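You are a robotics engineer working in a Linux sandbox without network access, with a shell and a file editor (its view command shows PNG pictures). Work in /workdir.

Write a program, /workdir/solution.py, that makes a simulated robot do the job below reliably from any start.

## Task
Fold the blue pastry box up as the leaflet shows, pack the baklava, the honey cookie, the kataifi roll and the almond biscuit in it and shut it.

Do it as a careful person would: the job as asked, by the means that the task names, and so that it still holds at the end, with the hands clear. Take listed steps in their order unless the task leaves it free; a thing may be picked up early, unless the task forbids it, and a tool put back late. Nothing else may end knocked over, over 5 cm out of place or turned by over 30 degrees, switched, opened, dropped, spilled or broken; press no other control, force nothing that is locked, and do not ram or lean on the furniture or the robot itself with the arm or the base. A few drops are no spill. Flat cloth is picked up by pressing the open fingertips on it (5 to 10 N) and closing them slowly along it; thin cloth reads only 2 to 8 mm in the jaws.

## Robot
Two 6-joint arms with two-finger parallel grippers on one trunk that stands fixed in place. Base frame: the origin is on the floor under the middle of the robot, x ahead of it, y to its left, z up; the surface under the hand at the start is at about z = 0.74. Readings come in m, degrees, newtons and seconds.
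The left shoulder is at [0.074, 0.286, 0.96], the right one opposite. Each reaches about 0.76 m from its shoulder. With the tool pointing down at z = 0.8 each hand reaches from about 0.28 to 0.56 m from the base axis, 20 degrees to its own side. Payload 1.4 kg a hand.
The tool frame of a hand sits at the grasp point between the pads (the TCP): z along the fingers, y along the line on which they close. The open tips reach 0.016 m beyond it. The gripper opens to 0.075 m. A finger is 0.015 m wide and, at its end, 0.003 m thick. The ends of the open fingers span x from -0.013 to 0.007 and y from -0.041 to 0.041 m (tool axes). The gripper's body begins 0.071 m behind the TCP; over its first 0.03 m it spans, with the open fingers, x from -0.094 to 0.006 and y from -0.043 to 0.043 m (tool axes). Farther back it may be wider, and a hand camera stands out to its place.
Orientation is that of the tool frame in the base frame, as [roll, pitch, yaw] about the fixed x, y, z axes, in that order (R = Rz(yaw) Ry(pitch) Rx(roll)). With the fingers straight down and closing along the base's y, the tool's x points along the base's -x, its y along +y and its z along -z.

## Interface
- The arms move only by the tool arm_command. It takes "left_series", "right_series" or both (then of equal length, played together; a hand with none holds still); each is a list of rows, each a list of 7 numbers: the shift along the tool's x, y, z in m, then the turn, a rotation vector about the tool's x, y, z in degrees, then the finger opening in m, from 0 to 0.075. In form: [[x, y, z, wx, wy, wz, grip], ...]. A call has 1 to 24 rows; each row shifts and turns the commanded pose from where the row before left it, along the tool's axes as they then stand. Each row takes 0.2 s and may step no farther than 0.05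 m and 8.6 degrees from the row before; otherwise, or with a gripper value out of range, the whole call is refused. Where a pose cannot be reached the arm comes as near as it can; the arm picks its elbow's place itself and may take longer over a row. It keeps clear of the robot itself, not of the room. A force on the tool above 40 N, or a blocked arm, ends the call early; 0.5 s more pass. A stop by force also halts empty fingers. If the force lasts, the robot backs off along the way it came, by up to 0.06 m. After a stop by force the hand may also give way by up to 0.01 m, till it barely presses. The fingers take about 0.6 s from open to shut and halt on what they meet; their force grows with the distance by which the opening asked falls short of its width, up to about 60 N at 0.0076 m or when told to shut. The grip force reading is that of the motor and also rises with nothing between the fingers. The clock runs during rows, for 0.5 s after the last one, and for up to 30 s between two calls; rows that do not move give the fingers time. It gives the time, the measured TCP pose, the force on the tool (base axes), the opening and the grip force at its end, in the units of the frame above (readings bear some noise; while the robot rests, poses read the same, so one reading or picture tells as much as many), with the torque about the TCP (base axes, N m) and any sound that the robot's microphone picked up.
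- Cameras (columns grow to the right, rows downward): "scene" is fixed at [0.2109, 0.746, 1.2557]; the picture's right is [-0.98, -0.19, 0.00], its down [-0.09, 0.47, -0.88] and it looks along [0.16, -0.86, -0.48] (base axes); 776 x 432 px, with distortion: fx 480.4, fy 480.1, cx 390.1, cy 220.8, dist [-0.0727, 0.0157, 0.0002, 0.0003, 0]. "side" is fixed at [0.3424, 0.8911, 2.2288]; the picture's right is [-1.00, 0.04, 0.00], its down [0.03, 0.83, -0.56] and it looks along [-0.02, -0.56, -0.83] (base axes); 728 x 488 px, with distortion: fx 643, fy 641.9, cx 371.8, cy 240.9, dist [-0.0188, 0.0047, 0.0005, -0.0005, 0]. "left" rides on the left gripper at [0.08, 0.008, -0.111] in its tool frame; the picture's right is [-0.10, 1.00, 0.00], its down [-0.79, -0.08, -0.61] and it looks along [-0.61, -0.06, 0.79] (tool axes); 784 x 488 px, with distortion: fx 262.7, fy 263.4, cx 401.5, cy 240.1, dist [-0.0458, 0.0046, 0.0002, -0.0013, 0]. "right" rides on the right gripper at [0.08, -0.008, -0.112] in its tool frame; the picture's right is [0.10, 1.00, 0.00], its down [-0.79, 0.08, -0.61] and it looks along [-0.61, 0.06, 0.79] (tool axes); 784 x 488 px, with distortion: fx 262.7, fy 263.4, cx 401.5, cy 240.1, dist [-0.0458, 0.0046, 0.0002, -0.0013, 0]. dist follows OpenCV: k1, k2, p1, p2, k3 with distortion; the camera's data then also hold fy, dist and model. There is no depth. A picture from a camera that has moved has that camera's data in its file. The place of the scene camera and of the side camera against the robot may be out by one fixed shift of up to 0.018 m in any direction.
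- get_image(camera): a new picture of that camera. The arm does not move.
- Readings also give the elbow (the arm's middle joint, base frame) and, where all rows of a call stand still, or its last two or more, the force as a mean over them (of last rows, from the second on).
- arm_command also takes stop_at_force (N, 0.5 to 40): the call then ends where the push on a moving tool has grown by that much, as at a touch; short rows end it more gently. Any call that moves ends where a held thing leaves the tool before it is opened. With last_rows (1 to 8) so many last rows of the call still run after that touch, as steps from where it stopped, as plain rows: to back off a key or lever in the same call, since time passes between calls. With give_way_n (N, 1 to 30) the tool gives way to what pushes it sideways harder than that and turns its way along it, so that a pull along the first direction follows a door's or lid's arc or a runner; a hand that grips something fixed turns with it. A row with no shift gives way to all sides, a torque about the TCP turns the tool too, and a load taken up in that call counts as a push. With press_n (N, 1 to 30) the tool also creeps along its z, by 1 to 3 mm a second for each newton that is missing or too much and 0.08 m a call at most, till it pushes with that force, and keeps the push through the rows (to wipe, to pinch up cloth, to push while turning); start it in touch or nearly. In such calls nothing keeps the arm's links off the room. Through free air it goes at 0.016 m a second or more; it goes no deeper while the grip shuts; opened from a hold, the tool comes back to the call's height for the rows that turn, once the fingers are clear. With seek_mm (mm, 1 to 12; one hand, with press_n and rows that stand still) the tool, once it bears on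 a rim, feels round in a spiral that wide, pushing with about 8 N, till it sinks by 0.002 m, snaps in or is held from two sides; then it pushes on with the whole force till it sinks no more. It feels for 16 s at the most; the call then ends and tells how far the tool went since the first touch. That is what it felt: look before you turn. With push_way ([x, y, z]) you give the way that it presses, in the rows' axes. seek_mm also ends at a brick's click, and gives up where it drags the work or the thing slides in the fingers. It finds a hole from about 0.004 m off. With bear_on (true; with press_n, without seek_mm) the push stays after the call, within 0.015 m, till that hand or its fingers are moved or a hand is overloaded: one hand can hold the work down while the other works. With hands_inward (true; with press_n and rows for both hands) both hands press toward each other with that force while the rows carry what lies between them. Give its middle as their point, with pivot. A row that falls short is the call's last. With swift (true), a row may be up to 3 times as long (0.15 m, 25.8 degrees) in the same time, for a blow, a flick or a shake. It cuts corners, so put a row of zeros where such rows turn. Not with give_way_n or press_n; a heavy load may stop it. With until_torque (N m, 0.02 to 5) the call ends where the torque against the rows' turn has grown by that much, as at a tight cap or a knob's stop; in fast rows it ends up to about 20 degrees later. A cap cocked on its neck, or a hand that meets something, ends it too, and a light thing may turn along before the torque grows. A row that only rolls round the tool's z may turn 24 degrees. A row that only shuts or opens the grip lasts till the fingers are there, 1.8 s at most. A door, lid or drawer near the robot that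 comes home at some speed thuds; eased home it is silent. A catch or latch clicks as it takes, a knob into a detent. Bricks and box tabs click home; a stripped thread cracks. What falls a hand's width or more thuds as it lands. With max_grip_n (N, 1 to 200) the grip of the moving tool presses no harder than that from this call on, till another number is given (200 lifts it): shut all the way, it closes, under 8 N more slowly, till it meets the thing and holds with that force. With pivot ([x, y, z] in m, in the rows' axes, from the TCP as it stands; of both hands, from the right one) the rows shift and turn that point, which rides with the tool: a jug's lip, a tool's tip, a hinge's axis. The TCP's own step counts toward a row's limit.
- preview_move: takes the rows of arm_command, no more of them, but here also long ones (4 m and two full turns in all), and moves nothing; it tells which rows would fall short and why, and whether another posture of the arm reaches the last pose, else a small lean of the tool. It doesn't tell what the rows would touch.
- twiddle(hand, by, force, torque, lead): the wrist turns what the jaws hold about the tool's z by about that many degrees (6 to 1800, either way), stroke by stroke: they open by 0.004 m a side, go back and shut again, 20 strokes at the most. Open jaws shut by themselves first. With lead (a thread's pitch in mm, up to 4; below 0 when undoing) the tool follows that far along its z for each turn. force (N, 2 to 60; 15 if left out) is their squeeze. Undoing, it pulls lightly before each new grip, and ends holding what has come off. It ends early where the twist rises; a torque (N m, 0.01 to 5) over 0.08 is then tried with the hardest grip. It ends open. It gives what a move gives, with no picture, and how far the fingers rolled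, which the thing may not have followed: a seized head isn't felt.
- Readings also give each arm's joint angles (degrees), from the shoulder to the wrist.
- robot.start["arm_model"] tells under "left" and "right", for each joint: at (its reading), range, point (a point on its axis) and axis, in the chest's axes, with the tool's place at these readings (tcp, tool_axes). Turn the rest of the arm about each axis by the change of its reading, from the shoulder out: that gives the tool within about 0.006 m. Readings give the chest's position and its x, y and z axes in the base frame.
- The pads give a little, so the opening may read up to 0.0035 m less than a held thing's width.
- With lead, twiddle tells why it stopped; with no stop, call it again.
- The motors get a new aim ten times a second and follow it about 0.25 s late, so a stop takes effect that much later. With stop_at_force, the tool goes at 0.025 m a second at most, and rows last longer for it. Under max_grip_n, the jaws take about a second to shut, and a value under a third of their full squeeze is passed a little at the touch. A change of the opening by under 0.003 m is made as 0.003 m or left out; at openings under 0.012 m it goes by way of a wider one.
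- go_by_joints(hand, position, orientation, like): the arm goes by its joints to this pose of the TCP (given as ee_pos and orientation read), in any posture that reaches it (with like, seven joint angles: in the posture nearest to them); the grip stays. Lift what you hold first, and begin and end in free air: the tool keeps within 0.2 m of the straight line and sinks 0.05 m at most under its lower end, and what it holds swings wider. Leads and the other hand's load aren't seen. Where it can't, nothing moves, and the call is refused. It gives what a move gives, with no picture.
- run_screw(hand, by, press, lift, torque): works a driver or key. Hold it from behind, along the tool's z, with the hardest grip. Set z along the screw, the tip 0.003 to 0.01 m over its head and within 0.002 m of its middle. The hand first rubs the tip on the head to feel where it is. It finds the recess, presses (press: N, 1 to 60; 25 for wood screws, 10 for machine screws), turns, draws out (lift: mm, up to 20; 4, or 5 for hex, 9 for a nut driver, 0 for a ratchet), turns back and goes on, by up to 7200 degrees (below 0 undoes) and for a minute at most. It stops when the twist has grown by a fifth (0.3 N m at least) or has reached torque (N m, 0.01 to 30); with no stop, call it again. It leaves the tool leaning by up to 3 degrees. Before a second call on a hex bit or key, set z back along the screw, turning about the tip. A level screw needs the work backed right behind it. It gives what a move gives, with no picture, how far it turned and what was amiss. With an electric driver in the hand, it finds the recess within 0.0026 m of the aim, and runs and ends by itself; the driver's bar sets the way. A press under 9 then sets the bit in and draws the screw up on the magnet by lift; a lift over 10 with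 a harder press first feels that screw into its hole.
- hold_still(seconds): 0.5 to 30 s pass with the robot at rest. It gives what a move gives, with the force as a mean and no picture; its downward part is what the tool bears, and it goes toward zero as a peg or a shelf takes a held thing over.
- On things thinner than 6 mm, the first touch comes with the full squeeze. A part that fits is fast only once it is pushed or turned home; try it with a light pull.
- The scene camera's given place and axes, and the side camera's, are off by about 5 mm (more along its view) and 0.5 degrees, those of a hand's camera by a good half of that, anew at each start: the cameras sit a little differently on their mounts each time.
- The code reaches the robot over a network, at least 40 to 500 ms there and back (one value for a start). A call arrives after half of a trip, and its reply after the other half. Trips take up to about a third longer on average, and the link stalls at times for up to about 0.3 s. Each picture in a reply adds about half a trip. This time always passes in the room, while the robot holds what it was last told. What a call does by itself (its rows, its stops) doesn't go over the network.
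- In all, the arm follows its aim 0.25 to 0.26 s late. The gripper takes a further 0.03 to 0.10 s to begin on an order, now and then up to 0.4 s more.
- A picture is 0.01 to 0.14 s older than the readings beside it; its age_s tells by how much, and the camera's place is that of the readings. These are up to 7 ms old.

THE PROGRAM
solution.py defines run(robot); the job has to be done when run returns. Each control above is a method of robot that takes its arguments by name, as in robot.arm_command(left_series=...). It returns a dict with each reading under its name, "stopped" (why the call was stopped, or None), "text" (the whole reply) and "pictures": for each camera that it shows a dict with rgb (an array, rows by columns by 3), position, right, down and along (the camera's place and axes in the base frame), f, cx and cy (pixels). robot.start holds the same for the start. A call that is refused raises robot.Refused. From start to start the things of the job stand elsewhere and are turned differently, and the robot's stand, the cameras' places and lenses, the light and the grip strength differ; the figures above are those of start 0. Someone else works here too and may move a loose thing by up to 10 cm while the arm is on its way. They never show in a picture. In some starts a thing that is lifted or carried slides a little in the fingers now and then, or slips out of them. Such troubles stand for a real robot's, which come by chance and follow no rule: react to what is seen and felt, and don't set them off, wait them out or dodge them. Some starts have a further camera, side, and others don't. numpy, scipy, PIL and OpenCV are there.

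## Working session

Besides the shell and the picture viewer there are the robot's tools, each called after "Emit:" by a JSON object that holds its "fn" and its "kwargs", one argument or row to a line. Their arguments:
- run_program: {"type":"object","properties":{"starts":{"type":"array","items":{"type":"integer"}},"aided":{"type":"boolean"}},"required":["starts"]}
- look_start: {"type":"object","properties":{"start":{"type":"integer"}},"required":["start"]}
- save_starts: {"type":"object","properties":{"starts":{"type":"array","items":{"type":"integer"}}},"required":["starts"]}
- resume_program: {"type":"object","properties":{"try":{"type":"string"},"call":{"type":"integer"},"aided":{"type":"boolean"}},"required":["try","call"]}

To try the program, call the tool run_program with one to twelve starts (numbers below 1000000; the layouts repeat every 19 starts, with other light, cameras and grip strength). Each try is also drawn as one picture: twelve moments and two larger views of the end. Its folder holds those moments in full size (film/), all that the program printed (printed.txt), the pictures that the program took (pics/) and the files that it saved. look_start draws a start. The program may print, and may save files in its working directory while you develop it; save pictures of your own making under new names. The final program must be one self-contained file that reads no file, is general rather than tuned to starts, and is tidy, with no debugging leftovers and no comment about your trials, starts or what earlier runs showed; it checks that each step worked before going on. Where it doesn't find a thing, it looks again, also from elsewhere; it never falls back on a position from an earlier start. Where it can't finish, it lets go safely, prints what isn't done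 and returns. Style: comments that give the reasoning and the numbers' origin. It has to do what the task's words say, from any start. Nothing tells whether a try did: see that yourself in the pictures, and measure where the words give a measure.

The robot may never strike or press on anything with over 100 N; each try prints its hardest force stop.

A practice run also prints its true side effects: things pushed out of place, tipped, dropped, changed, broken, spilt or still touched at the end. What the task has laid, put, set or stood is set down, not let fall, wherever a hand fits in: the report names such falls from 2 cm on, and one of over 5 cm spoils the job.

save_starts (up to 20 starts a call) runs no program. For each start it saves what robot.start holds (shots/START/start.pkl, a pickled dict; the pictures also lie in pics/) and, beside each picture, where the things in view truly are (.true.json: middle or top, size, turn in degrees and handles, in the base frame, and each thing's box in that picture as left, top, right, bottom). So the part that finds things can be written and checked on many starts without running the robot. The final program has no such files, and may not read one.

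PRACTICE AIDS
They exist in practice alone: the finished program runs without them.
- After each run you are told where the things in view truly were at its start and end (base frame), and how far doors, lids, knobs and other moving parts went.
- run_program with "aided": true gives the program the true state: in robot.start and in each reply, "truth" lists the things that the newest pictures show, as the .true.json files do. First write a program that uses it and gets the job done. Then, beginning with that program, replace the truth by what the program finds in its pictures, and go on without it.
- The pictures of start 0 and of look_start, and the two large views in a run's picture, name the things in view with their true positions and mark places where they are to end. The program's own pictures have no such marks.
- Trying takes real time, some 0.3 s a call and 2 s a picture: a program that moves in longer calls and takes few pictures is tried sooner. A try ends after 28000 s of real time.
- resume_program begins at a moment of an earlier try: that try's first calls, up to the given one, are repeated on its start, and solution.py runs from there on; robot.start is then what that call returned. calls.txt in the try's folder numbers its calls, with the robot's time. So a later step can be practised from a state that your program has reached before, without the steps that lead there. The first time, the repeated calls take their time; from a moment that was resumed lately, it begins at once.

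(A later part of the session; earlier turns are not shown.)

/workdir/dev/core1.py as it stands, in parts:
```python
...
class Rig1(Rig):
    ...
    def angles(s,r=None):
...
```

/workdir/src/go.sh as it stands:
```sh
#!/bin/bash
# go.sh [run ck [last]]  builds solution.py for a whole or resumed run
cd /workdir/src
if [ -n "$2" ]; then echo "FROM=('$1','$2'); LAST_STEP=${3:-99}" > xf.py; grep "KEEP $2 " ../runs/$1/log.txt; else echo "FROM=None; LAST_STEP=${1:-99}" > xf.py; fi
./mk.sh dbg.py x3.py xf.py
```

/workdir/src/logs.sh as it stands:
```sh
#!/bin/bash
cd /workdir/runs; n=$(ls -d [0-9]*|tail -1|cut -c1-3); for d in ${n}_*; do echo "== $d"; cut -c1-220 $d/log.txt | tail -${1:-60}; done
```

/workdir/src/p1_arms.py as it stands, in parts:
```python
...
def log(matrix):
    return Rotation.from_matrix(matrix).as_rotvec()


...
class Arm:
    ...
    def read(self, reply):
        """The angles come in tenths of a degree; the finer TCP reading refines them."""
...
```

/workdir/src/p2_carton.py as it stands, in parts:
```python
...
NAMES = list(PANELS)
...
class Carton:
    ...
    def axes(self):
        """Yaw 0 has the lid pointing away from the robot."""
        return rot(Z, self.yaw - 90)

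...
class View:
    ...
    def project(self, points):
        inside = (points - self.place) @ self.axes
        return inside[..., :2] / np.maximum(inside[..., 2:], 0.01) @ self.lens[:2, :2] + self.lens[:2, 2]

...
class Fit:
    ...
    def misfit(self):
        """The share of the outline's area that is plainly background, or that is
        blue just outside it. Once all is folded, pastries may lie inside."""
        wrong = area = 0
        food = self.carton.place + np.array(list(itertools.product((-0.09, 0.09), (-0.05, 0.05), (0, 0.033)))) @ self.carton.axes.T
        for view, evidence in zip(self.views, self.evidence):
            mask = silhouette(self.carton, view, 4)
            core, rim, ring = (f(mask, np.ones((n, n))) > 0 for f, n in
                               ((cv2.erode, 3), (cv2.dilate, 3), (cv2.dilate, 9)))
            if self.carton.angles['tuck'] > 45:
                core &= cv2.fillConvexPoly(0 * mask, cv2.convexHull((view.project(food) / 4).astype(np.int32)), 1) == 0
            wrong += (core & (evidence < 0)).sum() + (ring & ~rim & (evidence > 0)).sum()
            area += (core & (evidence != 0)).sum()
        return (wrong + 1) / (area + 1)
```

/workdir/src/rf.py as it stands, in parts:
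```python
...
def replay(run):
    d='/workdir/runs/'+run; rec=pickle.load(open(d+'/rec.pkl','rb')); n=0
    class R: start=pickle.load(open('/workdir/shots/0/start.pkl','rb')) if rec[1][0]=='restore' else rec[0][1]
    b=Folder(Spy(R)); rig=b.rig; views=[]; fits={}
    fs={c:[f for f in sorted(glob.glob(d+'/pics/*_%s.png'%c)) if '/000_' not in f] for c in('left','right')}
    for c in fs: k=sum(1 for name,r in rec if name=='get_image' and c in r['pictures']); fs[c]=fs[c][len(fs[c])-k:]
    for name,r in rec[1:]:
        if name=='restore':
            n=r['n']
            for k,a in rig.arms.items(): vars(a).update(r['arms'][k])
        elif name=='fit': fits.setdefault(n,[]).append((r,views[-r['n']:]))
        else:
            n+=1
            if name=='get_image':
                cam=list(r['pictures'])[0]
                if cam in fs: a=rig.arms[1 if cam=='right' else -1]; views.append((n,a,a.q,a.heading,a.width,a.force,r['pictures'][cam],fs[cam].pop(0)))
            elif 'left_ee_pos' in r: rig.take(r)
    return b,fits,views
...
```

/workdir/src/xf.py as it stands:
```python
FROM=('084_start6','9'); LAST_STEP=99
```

```bash
cd /workdir/src && ./logs.sh 70
```

```text
== 086_start6
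 look4 341 m823/18 at [393, -2] 2.5 err [1, 0] 0.2  fr90 ba88 li-28 tu58 ro88/89 rt88/90 ri90/89 rfe97 rbe99/90 rw97/99 lo89/90 lt89/90 li90/90 lfe96 lbe98/90 lw96/98
KEEP 9 341 t=564
# pack the baklava
 find4 341 kat [1, 2] 5 c0.67 | alm [4, 3] -1 c0.45
 find4 341 bak [3, -3] 0 c0.85 | hon [1, -3] 5 c0.70 | ?[359, 530] -178 c0.11
 listed alm [432, -329] hon [353, 454] bak [402, 393] kat [492, -286]
 plan [402, 393] yaw 41 tool 41 pitch 28 gap 56 haz 0.00
 find1 344 bak [4, 2] -2 c0.45
 find1 352 bak [-1, 0] 0 c0.93
 in box baklava [-20, 17, 16] -1 0
 look4 360 m840/12 at [394, -2] 2.4 err [1, 0] 0.0  rbe99/90 lbe98/90
KEEP 10 360 t=594
# pack the honey cookie
 plan [353, 454] yaw 40 tool 40 pitch 28 gap 56 haz 0.00
 find1 363 hon [0, -3] 1 c0.68
 find1 371 hon [1, -2] 4 c0.60
 in box honey cookie [-62, -13, 16] 1 0
 look4 379 m832/15 at [393, -2] 2.4 err [1, 0] 0.1  rbe99/90 lbe97/90
KEEP 11 379 t=622
# pack the kataifi roll
 plan [492, -286] yaw -55 tool -55 pitch 28 gap 56 haz 0.00
 find1 382 kat [1, -1] 0 c0.40
 find1 390 kat [-3, 1] -2 c0.82
 in box kataifi roll [23, 19, 16] 1 0
 look4 398 m818/18 at [394, -2] 2.4 err [1, 0] 0.1  rbe99/90 lbe97/90
KEEP 12 398 t=652
# pack the almond biscuit
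 plan [432, -329] yaw -55 tool -55 pitch 28 gap 56 haz 0.00
 find1 401 alm [3, -1] -4 c0.39
 find1 409 alm [3, 3] -9 c0.43
 in box almond biscuit [65, -13, 16] 1 0
 look4 417 m828/15 at [393, -2] 2.4 err [1, 0] 0.1  rbe98/90 lbe97/90
KEEP 13 417 t=680
# shut the lid
 NOFIT4 434 m1110/168 at [393, -2] 2.4 err [1, 0] 0.1  li89/91 tu90 rw90/99 lw90/98
 NOFIT4 434 m1110/168 at [393, -2] 2.4 err [1, 0] 0.1  rw90/99 lw90/98
 NOFIT4 434 m1110/168 at [393, -2] 2.4 err [1, 0] 0.1  rw90/99 lw90/98
^^^^^^^^^^^^^^^^^^^^^^^^^^^^^^
  File "solution.py", line 1780, in go
    if first<=i<=last: keep(b,str(i)); say('#',name); b.attempt(action,loose,done)
                                                      ~~~~~~~~~^^^^^^^^^^^^^^^^^^^
  File "solution.py", line 1393, in attempt
    self.inspect(*loose)
    ~~~~~~~~~~~~^^^^^^^^
  File "solution.py", line 946, in inspect
    raise Trouble('the carton is not where or as it should be')
<run_path>.Trouble: the carton is not where or as it should be
```

```bash
cd /workdir/src && sed -i 's/b=Folder(Spy(R))/b=Packer(Spy(R))/' rf.py && python3 rf.py 086_start6 434
```

```text
Traceback (most recent call last):
  File "/workdir/src/rf.py", line 42, in <module>
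    ok,f=refit(b,fits[int(n)][0]); print(n,ok,f.matches,round(f.misfit(),3),I(f.carton.place,1e3),round(f.carton.yaw,1),{SHORT[k]:round(a) for k,a in f.carton.angles.items() if abs(a)>4})
         ~~~~~^^^^^^^^^^^^^^^^^^^
  File "/workdir/src/rf.py", line 28, in refit
    vs=[mkview(*v) for v in vs]
        ~~~~~~^^^^
  File "/workdir/src/rf.py", line 23, in mkview
    a.q,a.heading,a.width=q,h,w; F=np.array([0,0,-(F[2]-3)*(F[2]>10)]); a.way.force=F; a.exerted=a.jacobian(q)[:3].T@F; v=View(R,a); v.n=n; return v
                                                                        ^^^^^^^^^^^
AttributeError: 'dict' object has no attribute 'force' and no __dict__ for setting new attributes
```

View /workdir/v/a.png

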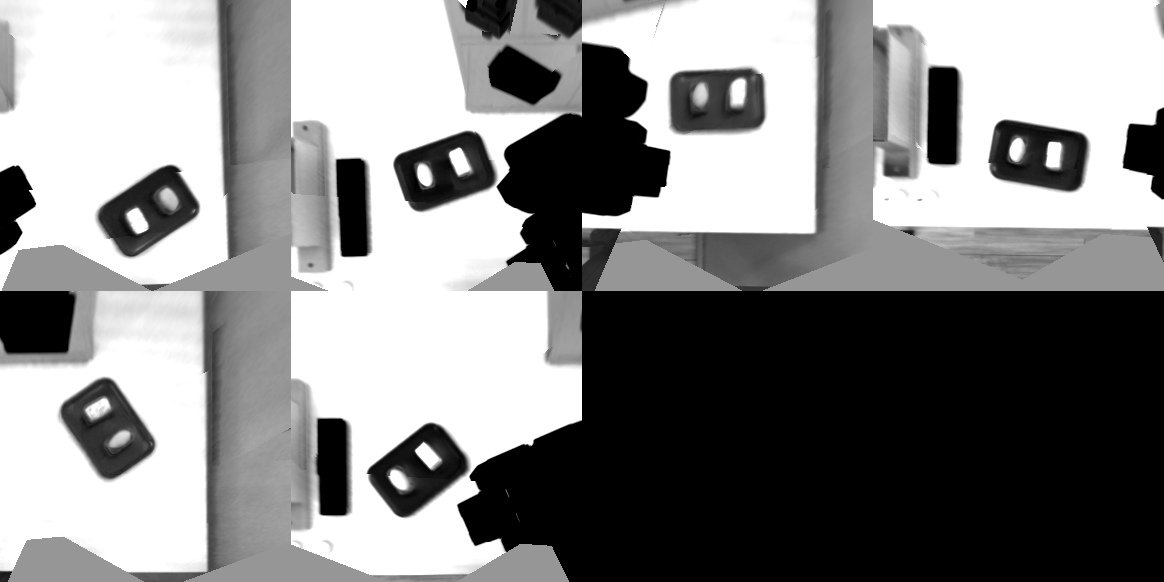

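```bash
cd /workdir/src && sed -i "s/vars(a).update(r\['arms'\]\[k\])/vars(a).update(r['arms'][k]); a.way=Way(**{**a.way,'arm':a})/" rf.py && python3 rf.py 086_start6 434
```

```text
434 False 1110 0.168 [393, -2, 741] 2.4 {'fr': 90, 'ba': 91, 'li': 90, 'tu': 87, 'ro': 88, 'rt': 85, 'ri': 89, 'rfe': 98, 'rbe': 98, 'rw': 90, 'lo': 90, 'lt': 90, 'lfe': 96, 'lbe': 97, 'lw': 90}
```

View /workdir/v/a.png

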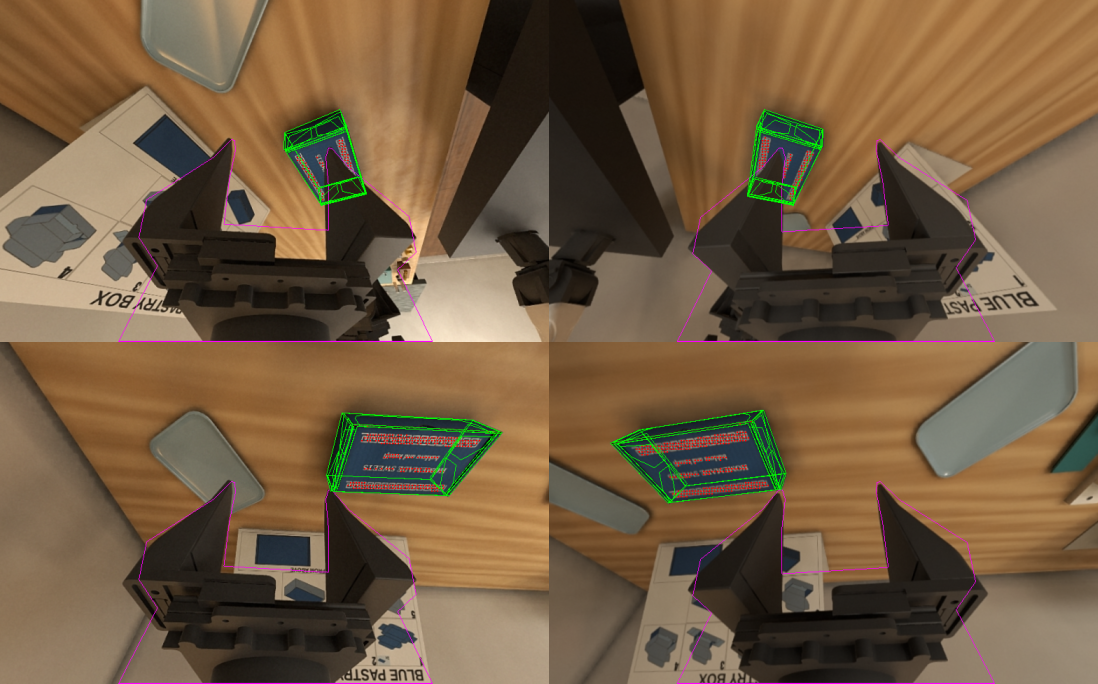

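```bash
cd /workdir/src && python3 - <<'E'
s=open('p2_carton.py').read()
s=s.replace('''        blue just outside it. Once all is folded, pastries may lie inside."""
        wrong = area = 0
        food = self.carton.place + np.array(list(itertools.product((-0.09, 0.09), (-0.05, 0.05), (0, 0.033)))) @ self.carton.axes.T
''','''        blue just outside it. Pastries in the folded box and the lid's print do not count."""
        wrong = area = 0
        inside = np.array(list(itertools.product((-0.09, 0.09), (-0.05, 0.05), (0, 0.033))))
        exempt = [self.carton.place + inside @ self.carton.axes.T, self.carton.corners()[NAMES.index('lid')]]
''').replace('''            if self.carton.angles['tuck'] > 45:
                core &= cv2.fillConvexPoly(0 * mask, cv2.convexHull((view.project(food) / 4).astype(np.int32)), 1) == 0
            wrong += (core & (evidence < 0)).sum() + (ring & ~rim & (evidence > 0)).sum()
            area += (core & (evidence != 0)).sum()
''','''            area += (core & (evidence != 0)).sum()
            for corners in exempt[:int(self.carton.angles['tuck'] > 45) + int(self.carton.angles['lid'] > 20)]:
                core &= cv2.fillConvexPoly(0 * mask, cv2.convexHull((view.project(corners) / 4).astype(np.int32)), 1) == 0
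            wrong += (core & (evidence < 0)).sum() + (ring & ~rim & (evidence > 0)).sum()
''')
open('p2_carton.py','w').write(s)
E
python3 rf.py 086_start6 434; ./go.sh
```

```text
434 True 1110 0.0 [393, -2, 741] 2.4 {'fr': 90, 'ba': 91, 'li': 90, 'tu': 87, 'ro': 88, 'rt': 85, 'ri': 89, 'rfe': 98, 'rbe': 98, 'rw': 90, 'lo': 90, 'lt': 90, 'lfe': 96, 'lbe': 97, 'lw': 90}
```

Emit:
{"fn": "run_program", "kwargs": {
  "starts": [0,1,2,3,4,18],
  "aided": true
}}

```text
start 0: the program ran to its end; ended at 264 s after 187 calls; force stops 0; side effects: none; picture: runs/087_start0/film.png
truly, at the start (base frame, m): blue pastry box middle [0.27, -0.106, 0.741], turned -91.0 degrees; baklava middle [0.339, 0.242, 0.759], turned -33.0 degrees; blue pastry box inside top [0.274, -0.107, 0.742], turned -91.0 degrees; honey cookie middle [0.385, 0.302, 0.759], turned -40.0 degrees; kataifi roll middle [0.322, -0.395, 0.76], turned 66.0 degrees; almond biscuit middle [0.25, -0.37, 0.76], turned 73.0 degrees; blue pastry box left wall top middle [0.273, 0.047, 0.741], turned to -0.0 degrees (shut 90.0, open 0.0); blue pastry box left outer wall middle [0.273, 0.019, 0.741], turned to -0.0 degrees (shut 90.0, open 0.0); blue pastry box left inner wall middle [0.274, 0.074, 0.741], turned to -0.0 degrees (shut 90.0, open 0.0); blue pastry box left front ear middle [0.196, 0.017, 0.741], turned to 0.0 degrees (shut 90.0, open 0.0); blue pastry box left back ear middle [0.35, 0.014, 0.741], turned to -0.0 degrees (shut 90.0, open 0.0); blue pastry box left lid wing middle [0.43, 0.001, 0.741], turned to -0.0 degrees (shut 90.0, open 0.0); blue pastry box front wall middle [0.192, -0.105, 0.741], turned to 0.0 degrees (shut 90.0, open 0.0); blue pastry box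 back wall middle [0.349, -0.108, 0.741], turned to -0.0 degrees (shut 90.0, open 0.0); blue pastry box right wall top middle [0.268, -0.26, 0.741], turned to -0.0 degrees (shut 90.0, open 0.0); blue pastry box right outer wall middle [0.268, -0.232, 0.741], turned to -0.0 degrees (shut 90.0, open 0.0)
truly, at the end (base frame, m): blue pastry box middle [0.359, -0.005, 0.741], turned -62.0 degrees; baklava middle [0.339, 0.242, 0.759], turned -33.0 degrees; blue pastry box inside top [0.363, -0.003, 0.742], turned -62.0 degrees; honey cookie middle [0.385, 0.302, 0.759], turned -40.0 degrees; kataifi roll middle [0.348, -0.387, 0.759], turned 45.0 degrees; almond biscuit middle [0.289, -0.342, 0.759], turned 52.0 degrees; blue pastry box left lid wing middle [0.43, 0.157, 0.802], turned to 0.1 degrees (shut 90.0, open 0.0); blue pastry box left back ear middle [0.367, 0.137, 0.755], turned to 0.1 degrees (shut 90.0, open 0.0); blue pastry box left inner wall middle [0.276, 0.155, 0.741], turned to 0.2 degrees (shut 90.0, open 0.0); blue pastry box left wall top middle [0.288, 0.131, 0.741], turned to -0.2 degrees (shut 90.0, open 0.0); blue pastry box right front ear middle [0.347, -0.148, 0.741], turned to 0.1 degrees (shut 90.0, open 0.0); blue pastry box left outer wall middle [0.301, 0.107, 0.741], turned to 0.0 degrees (shut 90.0, open 0.0); oblong sweet dish middle [0.362, 0.272, 0.745], turned -37.0 degrees; blue pastry box right wall top middle [0.43, -0.141, 0.741], turned to -0.3 degrees (shut 90.0, open 0.0); blue pastry box right inner wall middle [0.442, -0.164, 0.741], turned to 0.3 degrees (shut 90.0, open 0.0); blue pastry box right outer wall middle [0.417, -0.116, 0.741], turned to 0.0 degrees (shut 90.0, open 0.0)
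truly, parts that move: blue pastry box left wall top turns from 90 (shut) to 0 (open) degrees: -0 at the start, -0.3 to -0 on the way, -0.2 at the end; blue pastry box left outer wall turns from 90 (shut) to 0 (open) degrees: -0 at the start, -0 to 0.1 on the way, 0 at the end; blue pastry box left inner wall turns from 90 (shut) to 0 (open) degrees: -0 at the start, -0 to 0.3 on the way, 0.2 at the end; blue pastry box left front ear turns from 90 (shut) to 0 (open) degrees: 0 at the start, 0 to 0.2 on the way, 0.2 at the end; blue pastry box left back ear turns from 90 (shut) to 0 (open) degrees: -0 at the start, -0 to 0.1 on the way, 0.1 at the end; blue pastry box left lid wing turns from 90 (shut) to 0 (open) degrees: -0 at the start, -0 to 0.1 on the way, 0.1 at the end; blue pastry box front wall turns from 90 (shut) to 0 (open) degrees: 0 at the start, 0 to 0.1 on the way, 0.1 at the end; blue pastry box back wall turns from 90 (shut) to 0 (open) degrees: -0 at the start, -0 to 84.4 on the way, 36.1 at the end

start 1: the program ran to its end; ended at 664 s after 447 calls; force stops 1, the hardest at 40 N; side effects: none; picture: runs/087_start1/film.png
truly, at the start (base frame, m): blue pastry box middle [0.255, 0.116, 0.741], turned -116.0 degrees; baklava middle [0.353, 0.498, 0.759], turned 115.0 degrees; blue pastry box inside top [0.259, 0.114, 0.742], turned -116.0 degrees; honey cookie middle [0.282, 0.47, 0.759], turned 108.0 degrees; kataifi roll middle [0.235, -0.262, 0.759], turned -152.0 degrees; almond biscuit middle [0.276, -0.326, 0.759], turned -145.0 degrees; blue pastry box left inner wall middle [0.335, 0.277, 0.741], turned to 0.0 degrees (shut 90.0, open 0.0); blue pastry box left wall top middle [0.323, 0.253, 0.741],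 turned to 0.0 degrees (shut 90.0, open 0.0); blue pastry box left outer wall middle [0.311, 0.229, 0.741], turned to 0.0 degrees (shut 90.0, open 0.0); blue pastry box left front ear middle [0.24, 0.259, 0.741], turned to -0.0 degrees (shut 90.0, open 0.0); oblong sweet dish middle [0.256, -0.294, 0.745], turned -147.0 degrees; blue pastry box left back ear middle [0.378, 0.191, 0.741], turned to 0.0 degrees (shut 90.0, open 0.0); blue pastry box front wall middle [0.185, 0.151, 0.741], turned to 0.0 degrees (shut 90.0, open 0.0); blue pastry box left lid wing middle [0.446, 0.145, 0.741], turned to 0.0 degrees (shut 90.0, open 0.0); oblong sweet dish middle [0.317, 0.484, 0.745], turned 111.0 degrees; blue pastry box back wall middle [0.325, 0.081, 0.741], turned to -0.0 degrees (shut 90.0, open 0.0)
truly, at the end (base frame, m): blue pastry box middle [0.343, -0.053, 0.741], turned -85.0 degrees; baklava middle [0.353, 0.498, 0.759], turned 115.0 degrees; blue pastry box inside top [0.347, -0.052, 0.742], turned -85.0 degrees; honey cookie middle [0.282, 0.47, 0.759], turned 108.0 degrees; kataifi roll middle [0.235, -0.262, 0.759], turned -152.0 degrees; almond biscuit middle [0.276, -0.326, 0.759], turned -145.0 degrees; blue pastry box left lid wing middle [0.388, 0.063, 0.845], turned to 0.1 degrees (shut 90.0, open 0.0); blue pastry box right lid wing middle [0.409, -0.158, 0.845], turned to -0.5 degrees (shut 90.0, open 0.0); blue pastry box left wall top middle [0.334, 0.046, 0.791], turned to 82.0 degrees (shut 90.0, open 0.0); blue pastry box right wall top middle [0.353, -0.151, 0.791], turned to 89.6 degrees (shut 90.0, open 0.0); blue pastry box left outer wall middle [0.334, 0.048, 0.766], turned to 89.5 degrees (shut 90.0, open 0.0); blue pastry box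 left inner wall middle [0.334, 0.043, 0.767], turned to 97.2 degrees (shut 90.0, open 0.0); blue pastry box right outer wall middle [0.353, -0.153, 0.766], turned to 89.5 degrees (shut 90.0, open 0.0); blue pastry box left front ear middle [0.303, 0.042, 0.765], turned to 89.6 degrees (shut 90.0, open 0.0); blue pastry box right inner wall middle [0.352, -0.149, 0.767], turned to 90.4 degrees (shut 90.0, open 0.0); blue pastry box left back ear middle [0.365, 0.048, 0.765], turned to 89.6 degrees (shut 90.0, open 0.0)
truly, parts that move: blue pastry box left inner wall turns from 90 (shut) to 0 (open) degrees: 0 at the start, 0 to 104.3 on the way, 97.2 at the end; blue pastry box left wall top turns from 90 (shut) to 0 (open) degrees: 0 at the start, -0.5 to 103 on the way, 82 at the end; blue pastry box left outer wall turns from 90 (shut) to 0 (open) degrees: 0 at the start, -0.1 to 90.5 on the way, 89.5 at the end; blue pastry box left front ear turns from 90 (shut) to 0 (open) degrees: -0 at the start, -38 to 172 on the way, 89.6 at the end; blue pastry box left back ear turns from 90 (shut) to 0 (open) degrees: 0 at the start, 0 to 172 on the way, 89.6 at the end; blue pastry box front wall turns from 90 (shut) to 0 (open) degrees: 0 at the start, 0 to 152.4 on the way, 88.9 at the end; blue pastry box left lid wing turns from 90 (shut) to 0 (open) degrees: 0 at the start, 0 to 0.1 on the way, 0.1 at the end; blue pastry box back wall turns from 90 (shut) to 0 (open) degrees: -0 at the start, -0 to 91.1 on the way, 89.2 at the end

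start 2: the program ran to its end; ended at 367 s after 210 calls; force stops 1, the hardest at 40 N; side effects: sweet box is still touched; picture: runs/087_start2/film.png
truly, at the start (base frame, m): blue pastry box middle [0.499, 0.07, 0.741], turned 61.0 degrees; baklava middle [0.477, 0.363, 0.759], turned 100.0 degrees; blue pastry box inside top [0.496, 0.072, 0.742], turned 61.0 degrees; honey cookie middle [0.401, 0.355, 0.759], turned 93.0 degrees; kataifi roll middle [0.619, -0.4, 0.759], turned 131.0 degrees; almond biscuit middle [0.566, -0.455, 0.759], turned 138.0 degrees; blue pastry box lid middle [0.363, 0.145, 0.741], turned to -0.0 degrees (shut 90.0, open 0.0); blue pastry box tuck flap middle [0.298, 0.181, 0.741], turned to -0.0 degrees (shut 90.0, open 0.0); blue pastry box left lid wing middle [0.307, 0.049, 0.741], turned to 0.0 degrees (shut 90.0, open 0.0); blue pastry box back wall middle [0.43, 0.108, 0.741], turned to -0.0 degrees (shut 90.0, open 0.0); blue pastry box left back ear middle [0.373, 0.001, 0.741], turned to 0.0 degrees (shut 90.0, open 0.0); blue pastry box right lid wing middle [0.414, 0.243, 0.741], turned to 0.0 degrees (shut 90.0, open 0.0); blue pastry box right back ear middle [0.491, 0.213, 0.741], turned to 0.0 degrees (shut 90.0, open 0.0); blue pastry box left outer wall middle [0.438, -0.04, 0.741], turned to 0.0 degrees (shut 90.0, open 0.0); blue pastry box left wall top middle [0.425, -0.064, 0.741], turned to 0.0 degrees (shut 90.0, open 0.0); blue pastry box left inner wall middle [0.412, -0.088, 0.741], turned to 0.0 degrees (shut 90.0, open 0.0)
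truly, at the end (base frame, m): blue pastry box middle [0.393, -0.001, 0.742], turned -87.0 degrees; baklava middle [0.477, 0.363, 0.759], turned 100.0 degrees; blue pastry box inside top [0.397, -0.001, 0.742], turned -87.0 degrees; honey cookie middle [0.401, 0.355, 0.759], turned 93.0 degrees; kataifi roll middle [0.619, -0.4, 0.759], turned 131.0 degrees; almond biscuit middle [0.566, -0.455, 0.759], turned 138.0 degrees; blue pastry box right front ear middle [0.366, -0.095, 0.765], turned to 103.0 degrees (shut 90.0, open 0.0); blue pastry box front wall middle [0.34, -0.003, 0.767], turned to 89.5 degrees (shut 90.0, open 0.0); blue pastry box right back ear middle [0.46, -0.092, 0.772], turned to 100.6 degrees (shut 90.0, open 0.0); blue pastry box right outer wall middle [0.399, -0.127, 0.742], turned to 0.4 degrees (shut 90.0, open 0.0); blue pastry box back wall middle [0.468, 0.002, 0.754], turned to 30.5 degrees (shut 90.0, open 0.0); blue pastry box left front ear middle [0.358, 0.092, 0.765], turned to 101.3 degrees (shut 90.0, open 0.0); blue pastry box right wall top middle [0.4, -0.154, 0.742], turned to -0.3 degrees (shut 90.0, open 0.0); blue pastry box right inner wall middle [0.401, -0.181, 0.742], turned to 0.2 degrees (shut 90.0, open 0.0); blue pastry box left outer wall middle [0.388, 0.125, 0.742], turned to 0.6 degrees (shut 90.0, open 0.0); blue pastry box left back ear middle [0.451, 0.096, 0.772], turned to 100.5 degrees (shut 90.0, open 0.0)
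truly, parts that move: blue pastry box lid turns from 90 (shut) to 0 (open) degrees: -0 at the start, -1.1 to 0.1 on the way, -0.5 at the end; blue pastry box tuck flap turns from 90 (shut) to 0 (open) degrees: -0 at the start, -0 to -0 on the way, -0 at the end; blue pastry box left lid wing turns from 90 (shut) to 0 (open) degrees: 0 at the start, 0 to 0.3 on the way, 0.2 at the end; blue pastry box back wall turns from 90 (shut) to 0 (open) degrees: -0 at the start, -0.2 to 82.6 on the way, 30.5 at the end; blue pastry box left back ear turns from 90 (shut) to 0 (open) degrees: 0 at the start, 0 to 172 on the way, 100.5 at the end; blue pastry box right lid wing turns from 90 (shut) to 0 (open) degrees: 0 at the start, 0 to 0.2 on the way, -0 at the end; blue pastry box right back ear turns from 90 (shut) to 0 (open) degrees: 0 at the start, 0 to 172 on the way, 100.6 at the end; blue pastry box left outer wall turns from 90 (shut) to 0 (open) degrees: 0 at the start, -0.2 to 0.6 on the way, 0.6 at the end

start 3: the program ran to its end; ended at 668 s after 422 calls; force stops 0; side effects: none; picture: runs/087_start3/film.png
truly, at the start (base frame, m): blue pastry box middle [0.409, 0.01, 0.741], turned -125.0 degrees; baklava middle [0.655, 0.378, 0.759], turned 178.0 degrees; blue pastry box inside top [0.413, 0.007, 0.742], turned -125.0 degrees; honey cookie middle [0.647, 0.303, 0.759], turned 171.0 degrees; kataifi roll middle [0.51, -0.361, 0.759], turned 81.0 degrees; almond biscuit middle [0.434, -0.355, 0.759], turned 88.0 degrees; blue pastry box right inner wall middle [0.305, -0.137, 0.741], turned to 0.0 degrees (shut 90.0, open 0.0); blue pastry box right back ear middle [0.401, -0.134, 0.741], turned to 0.0 degrees (shut 90.0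, open 0.0); blue pastry box right wall top middle [0.32, -0.115, 0.741], turned to 0.0 degrees (shut 90.0, open 0.0); blue pastry box right outer wall middle [0.336, -0.093, 0.741], turned to 0.0 degrees (shut 90.0, open 0.0); blue pastry box right lid wing middle [0.474, -0.172, 0.741], turned to 0.0 degrees (shut 90.0, open 0.0); blue pastry box right front ear middle [0.276, -0.045, 0.741], turned to -0.0 degrees (shut 90.0, open 0.0); brass thumb nut middle [0.32, 0.535, 0.752], turned -90.0 degrees; blue pastry box back wall middle [0.473, -0.036, 0.741], turned to -0.0 degrees (shut 90.0, open 0.0); brass thumb nut middle [0.32, 0.6, 0.752], turned -90.0 degrees; blue pastry box lid middle [0.536, -0.081, 0.741], turned to -0.0 degrees (shut 90.0, open 0.0)
truly, at the end (base frame, m): blue pastry box middle [0.407, -0.011, 0.741], turned -97.0 degrees; baklava middle [0.655, 0.378, 0.759], turned 178.0 degrees; blue pastry box inside top [0.41, -0.011, 0.742], turned -97.0 degrees; honey cookie middle [0.647, 0.303, 0.759], turned 171.0 degrees; kataifi roll middle [0.51, -0.361, 0.759], turned 81.0 degrees; almond biscuit middle [0.434, -0.355, 0.759], turned 88.0 degrees; blue pastry box left front ear middle [0.383, 0.091, 0.769], turned to 90.3 degrees (shut 90.0, open 0.0); blue pastry box right front ear middle [0.359, -0.101, 0.769], turned to 98.3 degrees (shut 90.0, open 0.0); blue pastry box right inner wall middle [0.385, -0.189, 0.741], turned to -0.0 degrees (shut 90.0, open 0.0); blue pastry box right wall top middle [0.388, -0.163, 0.741], turned to -0.1 degrees (shut 90.0, open 0.0); blue pastry box right back ear middle [0.447, -0.115, 0.774], turned to 89.0 degrees (shut 90.0, open 0.0); blue pastry box left inner wall middle [0.429, 0.168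, 0.741], turned to 0.3 degrees (shut 90.0, open 0.0); blue pastry box right lid wing middle [0.519, -0.136, 0.816], turned to -0.2 degrees (shut 90.0, open 0.0); blue pastry box left wall top middle [0.425, 0.142, 0.741], turned to 0.4 degrees (shut 90.0, open 0.0); blue pastry box right outer wall middle [0.391, -0.136, 0.741], turned to 0.1 degrees (shut 90.0, open 0.0); blue pastry box left outer wall middle [0.422, 0.114, 0.741], turned to 0.0 degrees (shut 90.0, open 0.0)
truly, parts that move: blue pastry box right inner wall turns from 90 (shut) to 0 (open) degrees: 0 at the start, -0.2 to 8.2 on the way, -0 at the end; blue pastry box right back ear turns from 90 (shut) to 0 (open) degrees: 0 at the start, 0 to 172 on the way, 89 at the end; blue pastry box right wall top turns from 90 (shut) to 0 (open) degrees: 0 at the start, -0.5 to 8.2 on the way, -0.1 at the end; blue pastry box right outer wall turns from 90 (shut) to 0 (open) degrees: 0 at the start, 0 to 2.2 on the way, 0.1 at the end; blue pastry box right lid wing turns from 90 (shut) to 0 (open) degrees: 0 at the start, -0.7 to 0.2 on the way, -0.2 at the end; blue pastry box right front ear turns from 90 (shut) to 0 (open) degrees: -0 at the start, -51.1 to 172 on the way, 98.3 at the end; blue pastry box back wall turns from 90 (shut) to 0 (open) degrees: -0 at the start, -0.1 to 91.7 on the way, 45.6 at the end; blue pastry box lid turns from 90 (shut) to 0 (open) degrees: -0 at the start, -1.3 to -0 on the way, -0.1 at the end

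start 4: the program ran to its end; ended at 114 s after 94 calls; force stops 0; side effects: sweet box is still touched; picture: runs/087_start4/film.png
truly, at the start (base frame, m): blue pastry box middle [0.271, 0.035, 0.741], turned -62.0 degrees; baklava middle [0.423, 0.322, 0.759], turned 22.0 degrees; blue pastry box inside top [0.274, 0.037, 0.742], turned -62.0 degrees; honey cookie middle [0.4, 0.395, 0.759], turned 15.0 degrees; kataifi roll middle [0.283, -0.375, 0.759], turned -153.0 degrees; almond biscuit middle [0.323, -0.439, 0.759], turned -146.0 degrees; blue pastry box left lid wing middle [0.358, 0.207, 0.741], turned to 0.0 degrees (shut 90.0, open 0.0); blue pastry box left back ear middle [0.281, 0.179, 0.741], turned to 0.0 degrees (shut 90.0, open 0.0); blue pastry box lid middle [0.408, 0.109, 0.741], turned to -0.0 degrees (shut 90.0, open 0.0); blue pastry box back wall middle [0.34, 0.072, 0.741], turned to -0.0 degrees (shut 90.0, open 0.0); blue pastry box tuck flap middle [0.474, 0.143, 0.741], turned to -0.0 degrees (shut 90.0, open 0.0); blue pastry box left outer wall middle [0.211, 0.146, 0.741], turned to 0.0 degrees (shut 90.0, open 0.0); blue pastry box left wall top middle [0.199, 0.171, 0.741], turned to 0.0 degrees (shut 90.0, open 0.0); blue pastry box right front ear middle [0.26, -0.108, 0.741], turned to -0.0 degrees (shut 90.0, open 0.0); blue pastry box left inner wall middle [0.186, 0.194, 0.741], turned to 0.0 degrees (shut 90.0, open 0.0); oblong sweet dish middle [0.411, 0.358, 0.745], turned 18.0 degrees
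truly, at the end (base frame, m): blue pastry box middle [0.255, -0.003, 0.741], turned -70.0 degrees; baklava middle [0.423, 0.322, 0.759], turned 22.0 degrees; blue pastry box inside top [0.259, -0.001, 0.742], turned -70.0 degrees; honey cookie middle [0.4, 0.395, 0.759], turned 15.0 degrees; kataifi roll middle [0.283, -0.375, 0.759], turned -153.0 degrees; almond biscuit middle [0.323, -0.439, 0.759], turned -146.0 degrees; blue pastry box back wall middle [0.329, 0.024, 0.741], turned to 0.0 degrees (shut 90.0, open 0.0); blue pastry box front wall middle [0.182, -0.03, 0.741], turned to 0.3 degrees (shut 90.0, open 0.0); blue pastry box left outer wall middle [0.213, 0.116, 0.741], turned to 0.0 degrees (shut 90.0, open 0.0); blue pastry box left back ear middle [0.286, 0.138, 0.741], turned to 0.4 degrees (shut 90.0, open 0.0); blue pastry box left front ear middle [0.142, 0.085, 0.741], turned to 0.1 degrees (shut 90.0, open 0.0); blue pastry box left wall top middle [0.203, 0.141, 0.741], turned to 0.0 degrees (shut 90.0, open 0.0); blue pastry box left inner wall middle [0.194, 0.167, 0.741], turned to 0.0 degrees (shut 90.0, open 0.0); blue pastry box right outer wall middle [0.298, -0.121, 0.741], turned to 0.0 degrees (shut 90.0, open 0.0); blue pastry box lid middle [0.402, 0.05, 0.741], turned to -0.0 degrees (shut 90.0, open 0.0); blue pastry box right back ear middle [0.369, -0.091, 0.741], turned to 0.0 degrees (shut 90.0, open 0.0)
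truly, parts that move: blue pastry box left lid wing turns from 90 (shut) to 0 (open) degrees: 0 at the start, 0 to 0.9 on the way, 0.9 at the end; blue pastry box left back ear turns from 90 (shut) to 0 (open) degrees: 0 at the start, 0 to 0.4 on the way, 0.4 at the end; blue pastry box lid turns from 90 (shut) to 0 (open) degrees: -0 at the start, -0 to 0.1 on the way, -0 at the end; blue pastry box back wall turns from 90 (shut) to 0 (open) degrees: -0 at the start, -0.1 to -0 on the way, 0 at the end; blue pastry box tuck flap turns from 90 (shut) to 0 (open) degrees: -0 at the start, -0 to 0.3 on the way, 0.3 at the end; blue pastry box left outer wall turns from 90 (shut) to 0 (open) degrees: 0 at the start, 0 to 0 on the way, 0 at the end; blue pastry box left wall top turns from 90 (shut) to 0 (open) degrees: 0 at the start, 0 to 0 on the way, 0 at the end; blue pastry box right front ear turns from 90 (shut) to 0 (open) degrees: -0 at the start, -0 to -0 on the way, -0 at the end

start 18: the program ran to its end; ended at 427 s after 264 calls; force stops 1, the hardest at 40 N; side effects: none; picture: runs/087_start18/film.png
truly, at the start (base frame, m): blue pastry box middle [0.408, -0.043, 0.741], turned -97.0 degrees; baklava middle [0.404, 0.317, 0.759], turned -5.0 degrees; blue pastry box inside top [0.412, -0.043, 0.742], turned -97.0 degrees; honey cookie middle [0.416, 0.392, 0.759], turned -12.0 degrees; kataifi roll middle [0.54, -0.393, 0.759], turned -2.0 degrees; almond biscuit middle [0.536, -0.318, 0.759], turned 5.0 degrees; blue pastry box right front ear middle [0.316, -0.153, 0.741], turned to -0.0 degrees (shut 90.0, open 0.0); blue pastry box right outer wall middle [0.392, -0.168, 0.741], turned to 0.0 degrees (shut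 90.0, open 0.0); blue pastry box front wall middle [0.331, -0.033, 0.741], turned to 0.0 degrees (shut 90.0, open 0.0); blue pastry box right wall top middle [0.388, -0.195, 0.741], turned to 0.0 degrees (shut 90.0, open 0.0); blue pastry box left front ear middle [0.348, 0.088, 0.741], turned to -0.0 degrees (shut 90.0, open 0.0); blue pastry box right inner wall middle [0.385, -0.221, 0.741], turned to 0.0 degrees (shut 90.0, open 0.0); blue pastry box right back ear middle [0.469, -0.173, 0.741], turned to 0.0 degrees (shut 90.0, open 0.0); blue pastry box left outer wall middle [0.424, 0.082, 0.741], turned to 0.0 degrees (shut 90.0, open 0.0); blue pastry box left wall top middle [0.428, 0.109, 0.741], turned to 0.0 degrees (shut 90.0, open 0.0); blue pastry box back wall middle [0.486, -0.053, 0.741], turned to -0.0 degrees (shut 90.0, open 0.0)
truly, at the end (base frame, m): blue pastry box middle [0.341, -0.046, 0.782], turned -77.0 degrees; baklava middle [0.404, 0.317, 0.759], turned -5.0 degrees; blue pastry box inside top [0.344, -0.046, 0.779], turned -77.0 degrees; honey cookie middle [0.416, 0.392, 0.759], turned -12.0 degrees; kataifi roll middle [0.54, -0.393, 0.759], turned -2.0 degrees; almond biscuit middle [0.536, -0.318, 0.759], turned 5.0 degrees; blue pastry box right front ear middle [0.361, -0.143, 0.826], turned to 89.3 degrees (shut 90.0, open 0.0); blue pastry box right inner wall middle [0.408, -0.146, 0.819], turned to 67.5 degrees (shut 90.0, open 0.0); blue pastry box right wall top middle [0.401, -0.168, 0.809], turned to 28.5 degrees (shut 90.0, open 0.0); blue pastry box right outer wall middle [0.381, -0.156, 0.795], turned to 51.9 degrees (shut 90.0, open 0.0); blue pastry box front wall middle [0.322, -0.051, 0.841], turned to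 80.2 degrees (shut 90.0, open 0.0); blue pastry box left inner wall middle [0.303, 0.13, 0.783], turned to 0.8 degrees (shut 90.0, open 0.0); blue pastry box left wall top middle [0.308, 0.103, 0.782], turned to 1.1 degrees (shut 90.0, open 0.0); blue pastry box left front ear middle [0.316, 0.052, 0.826], turned to 81.8 degrees (shut 90.0, open 0.0); blue pastry box right back ear middle [0.419, -0.131, 0.764], turned to 86.8 degrees (shut 90.0, open 0.0); blue pastry box left outer wall middle [0.313, 0.077, 0.782], turned to 1.0 degrees (shut 90.0, open 0.0)
truly, parts that move: blue pastry box right front ear turns from 90 (shut) to 0 (open) degrees: -0 at the start, -54.5 to 172 on the way, 89.3 at the end; blue pastry box right outer wall turns from 90 (shut) to 0 (open) degrees: 0 at the start, -0.3 to 90.5 on the way, 51.9 at the end; blue pastry box front wall turns from 90 (shut) to 0 (open) degrees: 0 at the start, 0 to 156.4 on the way, 80.2 at the end; blue pastry box right wall top turns from 90 (shut) to 0 (open) degrees: 0 at the start, -0.4 to 68.3 on the way, 28.5 at the end; blue pastry box left front ear turns from 90 (shut) to 0 (open) degrees: -0 at the start, -54.5 to 172 on the way, 81.8 at the end; blue pastry box right inner wall turns from 90 (shut) to 0 (open) degrees: 0 at the start, 0 to 124.1 on the way, 67.5 at the end; blue pastry box right back ear turns from 90 (shut) to 0 (open) degrees: 0 at the start, 0 to 172 on the way, 86.8 at the end; blue pastry box left outer wall turns from 90 (shut) to 0 (open) degrees: 0 at the start, 0 to 1 on the way, 1 at the end
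```

```bash
cd /workdir/src; cat > sum.sh <<'E'
#!/bin/bash
# short account of the newest batch
cd /workdir/runs; n=${1:-$(ls -d [0-9]*|tail -1|cut -c1-3)}; for d in ${n}_*; do echo "== $d $(grep KEEP $d/log.txt | awk '{printf "%s:%s ",$2,$3}') $(grep KEEP $d/log.txt | tail -1 | cut -d' ' -f4)"; grep -E "STOP|Trouble|NOFIT|Error|thud|crack" $d/log.txt | cut -c1-150 | head -${2:-6}; done
E
chmod +x sum.sh; ./sum.sh
```

```text
== 087_start0 0:50 1:84  t=104
Trouble: an arm fell short
Trouble: an arm fell short
Trouble: an arm fell short
Trouble: an arm fell short
    raise Trouble('it did not take in four tries')
<run_path>.Trouble: it did not take in four tries
== 087_start1 0:50 1:94 2:174 3:210 4:277 5:388  t=594
Trouble: an arm fell short
Trouble: an arm fell short
 NOFIT4 277 m664/42 at [364, -50] 2.2 err [-5, -1] -0.7  lbe95/100
  STOP 406 stopped in row 2 (right hand): the force on the tool passed its limit at 40 N (the readings are from after the
Trouble: a move was stopped
Trouble: an arm fell short
== 087_start18 0:50 1:84 2:106 3:132 4:159  t=247
 NOFIT4 132 m496/125 at [408, -14] -0.8 err [-7, 1] -0.1  fr84/91 rbe95/100 lfe-3/-25
 NOFIT4 159 m510/135 at [406, -15] -0.5 err [-9, 0] 0.4  fr84/91 lbe95/100
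 NOFIT2 163 m8/747 at [408, -15] -0.6 err [-84, 38] 14.7  
 NOFIT2 173 m11/698 at [408, -15] -0.6 err [-71, 42] 10.4  fr92/73 ba88 rfe96/81
 NOFIT2 183 m21/659 at [408, -15] -0.6 err [-81, 27] 13.3  fr92/73 ro48/-0 rt10/-0 ri10/0 rfe96/81
 NOFIT4 197 m14/381 at [408, -15] -0.6 err [-97, 22] 15.8  fr92/78 ro48/0 rt10/-0 ri10/0
== 087_start2 0:70 1:104 2:127 3:190  t=319
 NOFIT4 162 m344/139 at [385, -3] 3.1 err [-12, 0] 0.5  rbe95/101 lfe-6/-17
  STOP 210 stopped in row 2 (right hand): the force on the tool passed its limit at 40 N (the readings are from after the
    raise Trouble('a move was stopped')
<run_path>.Trouble: a move was stopped
== 087_start3 0:59 1:93 2:124 3:171 4:197  t=327
 NOFIT4 151 m466/125 at [390, 1] -1.4 err [-13, 1] 0.4  fr84/91 rfe95/101 rbe95/100 lfe-8/-23
 NOFIT4 197 m476/137 at [393, 1] -1.7 err [-8, -1] 0.3  fr84/91 rfe96/103 lbe95
 NOFIT2 201 m9/752 at [393, 2] -1.9 err [-67, 28] 15.2  fr120/91 rfe96/103
 NOFIT2 211 m32/461 at [393, 2] -1.9 err [-50, 20] 20.0  fr120/90 ba88 rfe96/84 rbe100/92
 NOFIT2 221 m26/427 at [393, 2] -1.9 err [-57, 8] 21.3  fr120/89 ro48/0 rt10/-0 ri10/-0 rfe96/84 rbe100/92
    raise Trouble('it did not take in four tries')
== 087_start4 0:59  t=61
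Trouble: an arm fell short
Trouble: an arm fell short
Trouble: an arm fell short
Trouble: an arm fell short
    raise Trouble('an arm fell short')
<run_path>.Trouble: an arm fell short
```

```bash
cd /workdir/runs && sed -n 1,48p 087_start18/log.txt | cut -c1-170; sed -n 8,42p 087_start3/log.txt | cut -c1-170
```

```text
 cal 10 [420, -51, 740] -8.3 ([12, -8, 0], np.float64(-1.0))
 slid 5 to [390, 0] 0.0 goal [390, 0, 0]
 look4 26 m846/15 at [401, -11] -2.1 err [0, -1] 0.0  
 cal 26 [399, -11, 739] -2.1 ([11, -8, -1], np.float64(-1.0))
KEEP 0 50 t=48
# raise the back wall
 look2 54 m232/8 at [400, -13] -2.2 err [1, -1] -0.0  
 look2 63 m207/9 at [400, -11] -2.0 err [1, 1] 0.1  ba22/22 rbe31/44
 look2 69 m206/11 at [400, -11] -2.2 err [1, 1] -0.1  ba34/34 rbe30/47
 look2 75 m193/11 at [400, -11] -2.0 err [1, 1] 0.0  ba40/39 rbe30/49
 look4 84 m735/13 at [403, -12] -2.3 err [1, 0] 0.0  
KEEP 1 84 t=103
# raise the front wall
 look2 91 m226/10 at [403, -13] -2.0 err [0, 0] -0.1  fr25/24
 look2 94 m244/27 at [405, -12] -1.0 err [-1, 2] -0.1  fr122/121
 look4 106 m824/21 at [408, -15] -0.6 err [0, 0] 0.2  fr92 rfe-1/-25 lfe-0/-25
KEEP 2 106 t=141
# fold in the right ears
 look2 111 m236/31 at [406, -14] -0.9 err [-2, 2] -0.1  rfe-1/-25 lfe-2/-25
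 look2 117 m204/18 at [408, -14] -0.8 err [0, 1] 0.0  fr90/80 rfe95 lfe-3/-25
 NOFIT4 132 m496/125 at [408, -14] -0.8 err [-7, 1] -0.1  fr84/91 rbe95/100 lfe-3/-25
 look4 132 m858/5 at [407, -15] -0.5 err [-8, 1] 0.2  fr123/91 lfe-5/-25
KEEP 3 132 t=192
# fold in the left ears
 look2 137 m242/21 at [406, -15] -0.3 err [-1, 0] 0.4  fr124/91 lfe-5/-25
 look2 144 m204/17 at [406, -15] -0.5 err [-1, 0] 0.4  fr124/73 lfe95
 NOFIT4 159 m510/135 at [406, -15] -0.5 err [-9, 0] 0.4  fr84/91 lbe95/100
 look4 159 m940/2 at [408, -15] -0.6 err [-7, 0] 0.2  fr92/91
KEEP 4 159 t=247
# lock the right end
 NOFIT2 163 m8/747 at [408, -15] -0.6 err [-84, 38] 14.7  
 NOFIT2 173 m11/698 at [408, -15] -0.6 err [-71, 42] 10.4  fr92/73 ba88 rfe96/81
 NOFIT2 183 m21/659 at [408, -15] -0.6 err [-81, 27] 13.3  fr92/73 ro48/-0 rt10/-0 ri10/0 rfe96/81
 NOFIT4 197 m14/381 at [408, -15] -0.6 err [-97, 22] 15.8  fr92/78 ro48/0 rt10/-0 ri10/0
 look4 197 m830/6 at [504, -37] -16.2 err [-1, 0] 0.2  fr78/78 ba36 ro-7/0 rt4/-0 ri11/0
  STOP 199 stopped in row 9 (right hand): the force on the tool passed its limit at 40 N (the readings are from after the
Trouble: a move was stopped
 look4 207 m889/9 at [500, -43] -18.1 err [1, 0] 0.1  ro-0/0 ri-1/0
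 slid 11 to [390, 0] 0.0 goal [390, 0, 0]
 look4 217 m735/6 at [419, -7] -6.5 err [0, 0] 0.1  
 slid 3 to [390, 0] 0.0 goal [390, 0, 0]
 look4 226 m689/7 at [405, -3] -2.3 err [0, 0] -0.0  
 look2 230 m270/5 at [405, -3] -2.2 err [0, 1] -0.1  
 look2 240 m203/4 at [406, -3] -2.2 err [-1, 1] -0.2  ba90 lfe96/90 lbe98/90
 look2 250 m290/5 at [405, -5] -2.4 err [-1, -1] -0.4  ro48 rt11/20 ri12/1 lfe96/90 lbe97/90
 NOFIT4 264 m164/177 at [405, -5] -2.4 err [53, 48] -14.4  rt11/28 ri12/68 rfe96/89 rbe100/87 lfe96/82
 NOFIT4 264 m177/171 at [405, -5] -2.4 err [53, 48] -14.4  rt11/28 ri12/68 rfe96/89 rbe100/87 lfe96/82
 NOFIT4 264 m223/191 at [405, -5] -2.4 err [53, 48] -14.4  rt11/28 ri12/68 rfe96/89 rbe100/87 lfe96/82
# raise the back wall
 look2 63 m235/6 at [388, 2] -2.2 err [2, -2] -0.2  
 look2 72 m201/5 at [386, 4] -2.2 err [0, 0] -0.2  ba21/22 rbe31/45
 look2 78 m205/7 at [386, 3] -2.8 err [0, 0] 0.3  ba32/33 rbe30/49
 look2 84 m196/8 at [386, 3] -2.9 err [0, 0] 0.2  ba39/40 rbe30/47
 look4 93 m728/13 at [387, 3] -3.1 err [0, 0] 0.1  
KEEP 1 93 t=126
# raise the front wall
 slid 1 to [390, 0] 0.0 goal [390, 0, 0]
 look4 102 m731/13 at [388, 3] -2.3 err [0, 1] -0.1  
 look2 109 m228/9 at [387, 2] -2.3 err [-1, 0] -0.1  fr26/25
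 look2 112 m263/22 at [387, 2] -1.6 err [-2, 1] -0.1  fr119/118
 look4 124 m782/21 at [391, 1] -1.4 err [0, 0] -0.1  fr91 rfe-1/-24 lfe-1/-24
KEEP 2 124 t=180
# fold in the right ears
 look2 129 m212/31 at [389, 2] -1.5 err [-2, 1] -0.2  rfe-1/-24 lfe-3/-24
 look2 136 m209/11 at [390, 1] -1.4 err [-1, 0] -0.1  fr91/79 rfe95 lfe-8/-24
 NOFIT4 151 m466/125 at [390, 1] -1.4 err [-13, 1] 0.4  fr84/91 rfe95/101 rbe95/100 lfe-8/-23
 look4 151 m857/2 at [395, 1] -1.8 err [-8, 1] -0.0  fr91/91 rfe38/101 lfe-13/-23
 look2 156 m238/6 at [393, 1] -1.9 err [-2, 1] 0.1  rfe38/101 lfe-19/-23
 look4 171 m857/8 at [394, 1] -1.7 err [0, 1] 0.3  rfe96/103
KEEP 3 171 t=274
# fold in the left ears
 look2 176 m256/4 at [392, 1] -1.4 err [-2, 0] 0.5  rfe96/103
 look2 182 m203/12 at [393, 1] -1.7 err [-1, -1] 0.1  fr91/73 rfe96/103 lfe95
 NOFIT4 197 m476/137 at [393, 1] -1.7 err [-8, -1] 0.3  fr84/91 rfe96/103 lbe95
 look4 197 m926/0 at [393, 2] -1.9 err [-7, 0] 0.1  fr120/91 rfe96/103
KEEP 4 197 t=327
# lock the right end
 NOFIT2 201 m9/752 at [393, 2] -1.9 err [-67, 28] 15.2  fr120/91 rfe96/103
 NOFIT2 211 m32/461 at [393, 2] -1.9 err [-50, 20] 20.0  fr120/90 ba88 rfe96/84 rbe100/92
 NOFIT2 221 m26/427 at [393, 2] -1.9 err [-57, 8] 21.3  fr120/89 ro48/0 rt10/-0 ri10/-0 rfe96/84 rbe100/92
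 look4 235 m685/14 at [437, -23] -22.0 err [-2, -1] 0.2  ba35 ro-9/0 rt4/0 ri17/0 rbe93/92
 slid 5 to [390, 0] 0.0 goal [390, 0, 0]
 look4 245 m661/12 at [414, -1] -8.3 err [0, 0] -0.1  ri12/0
```

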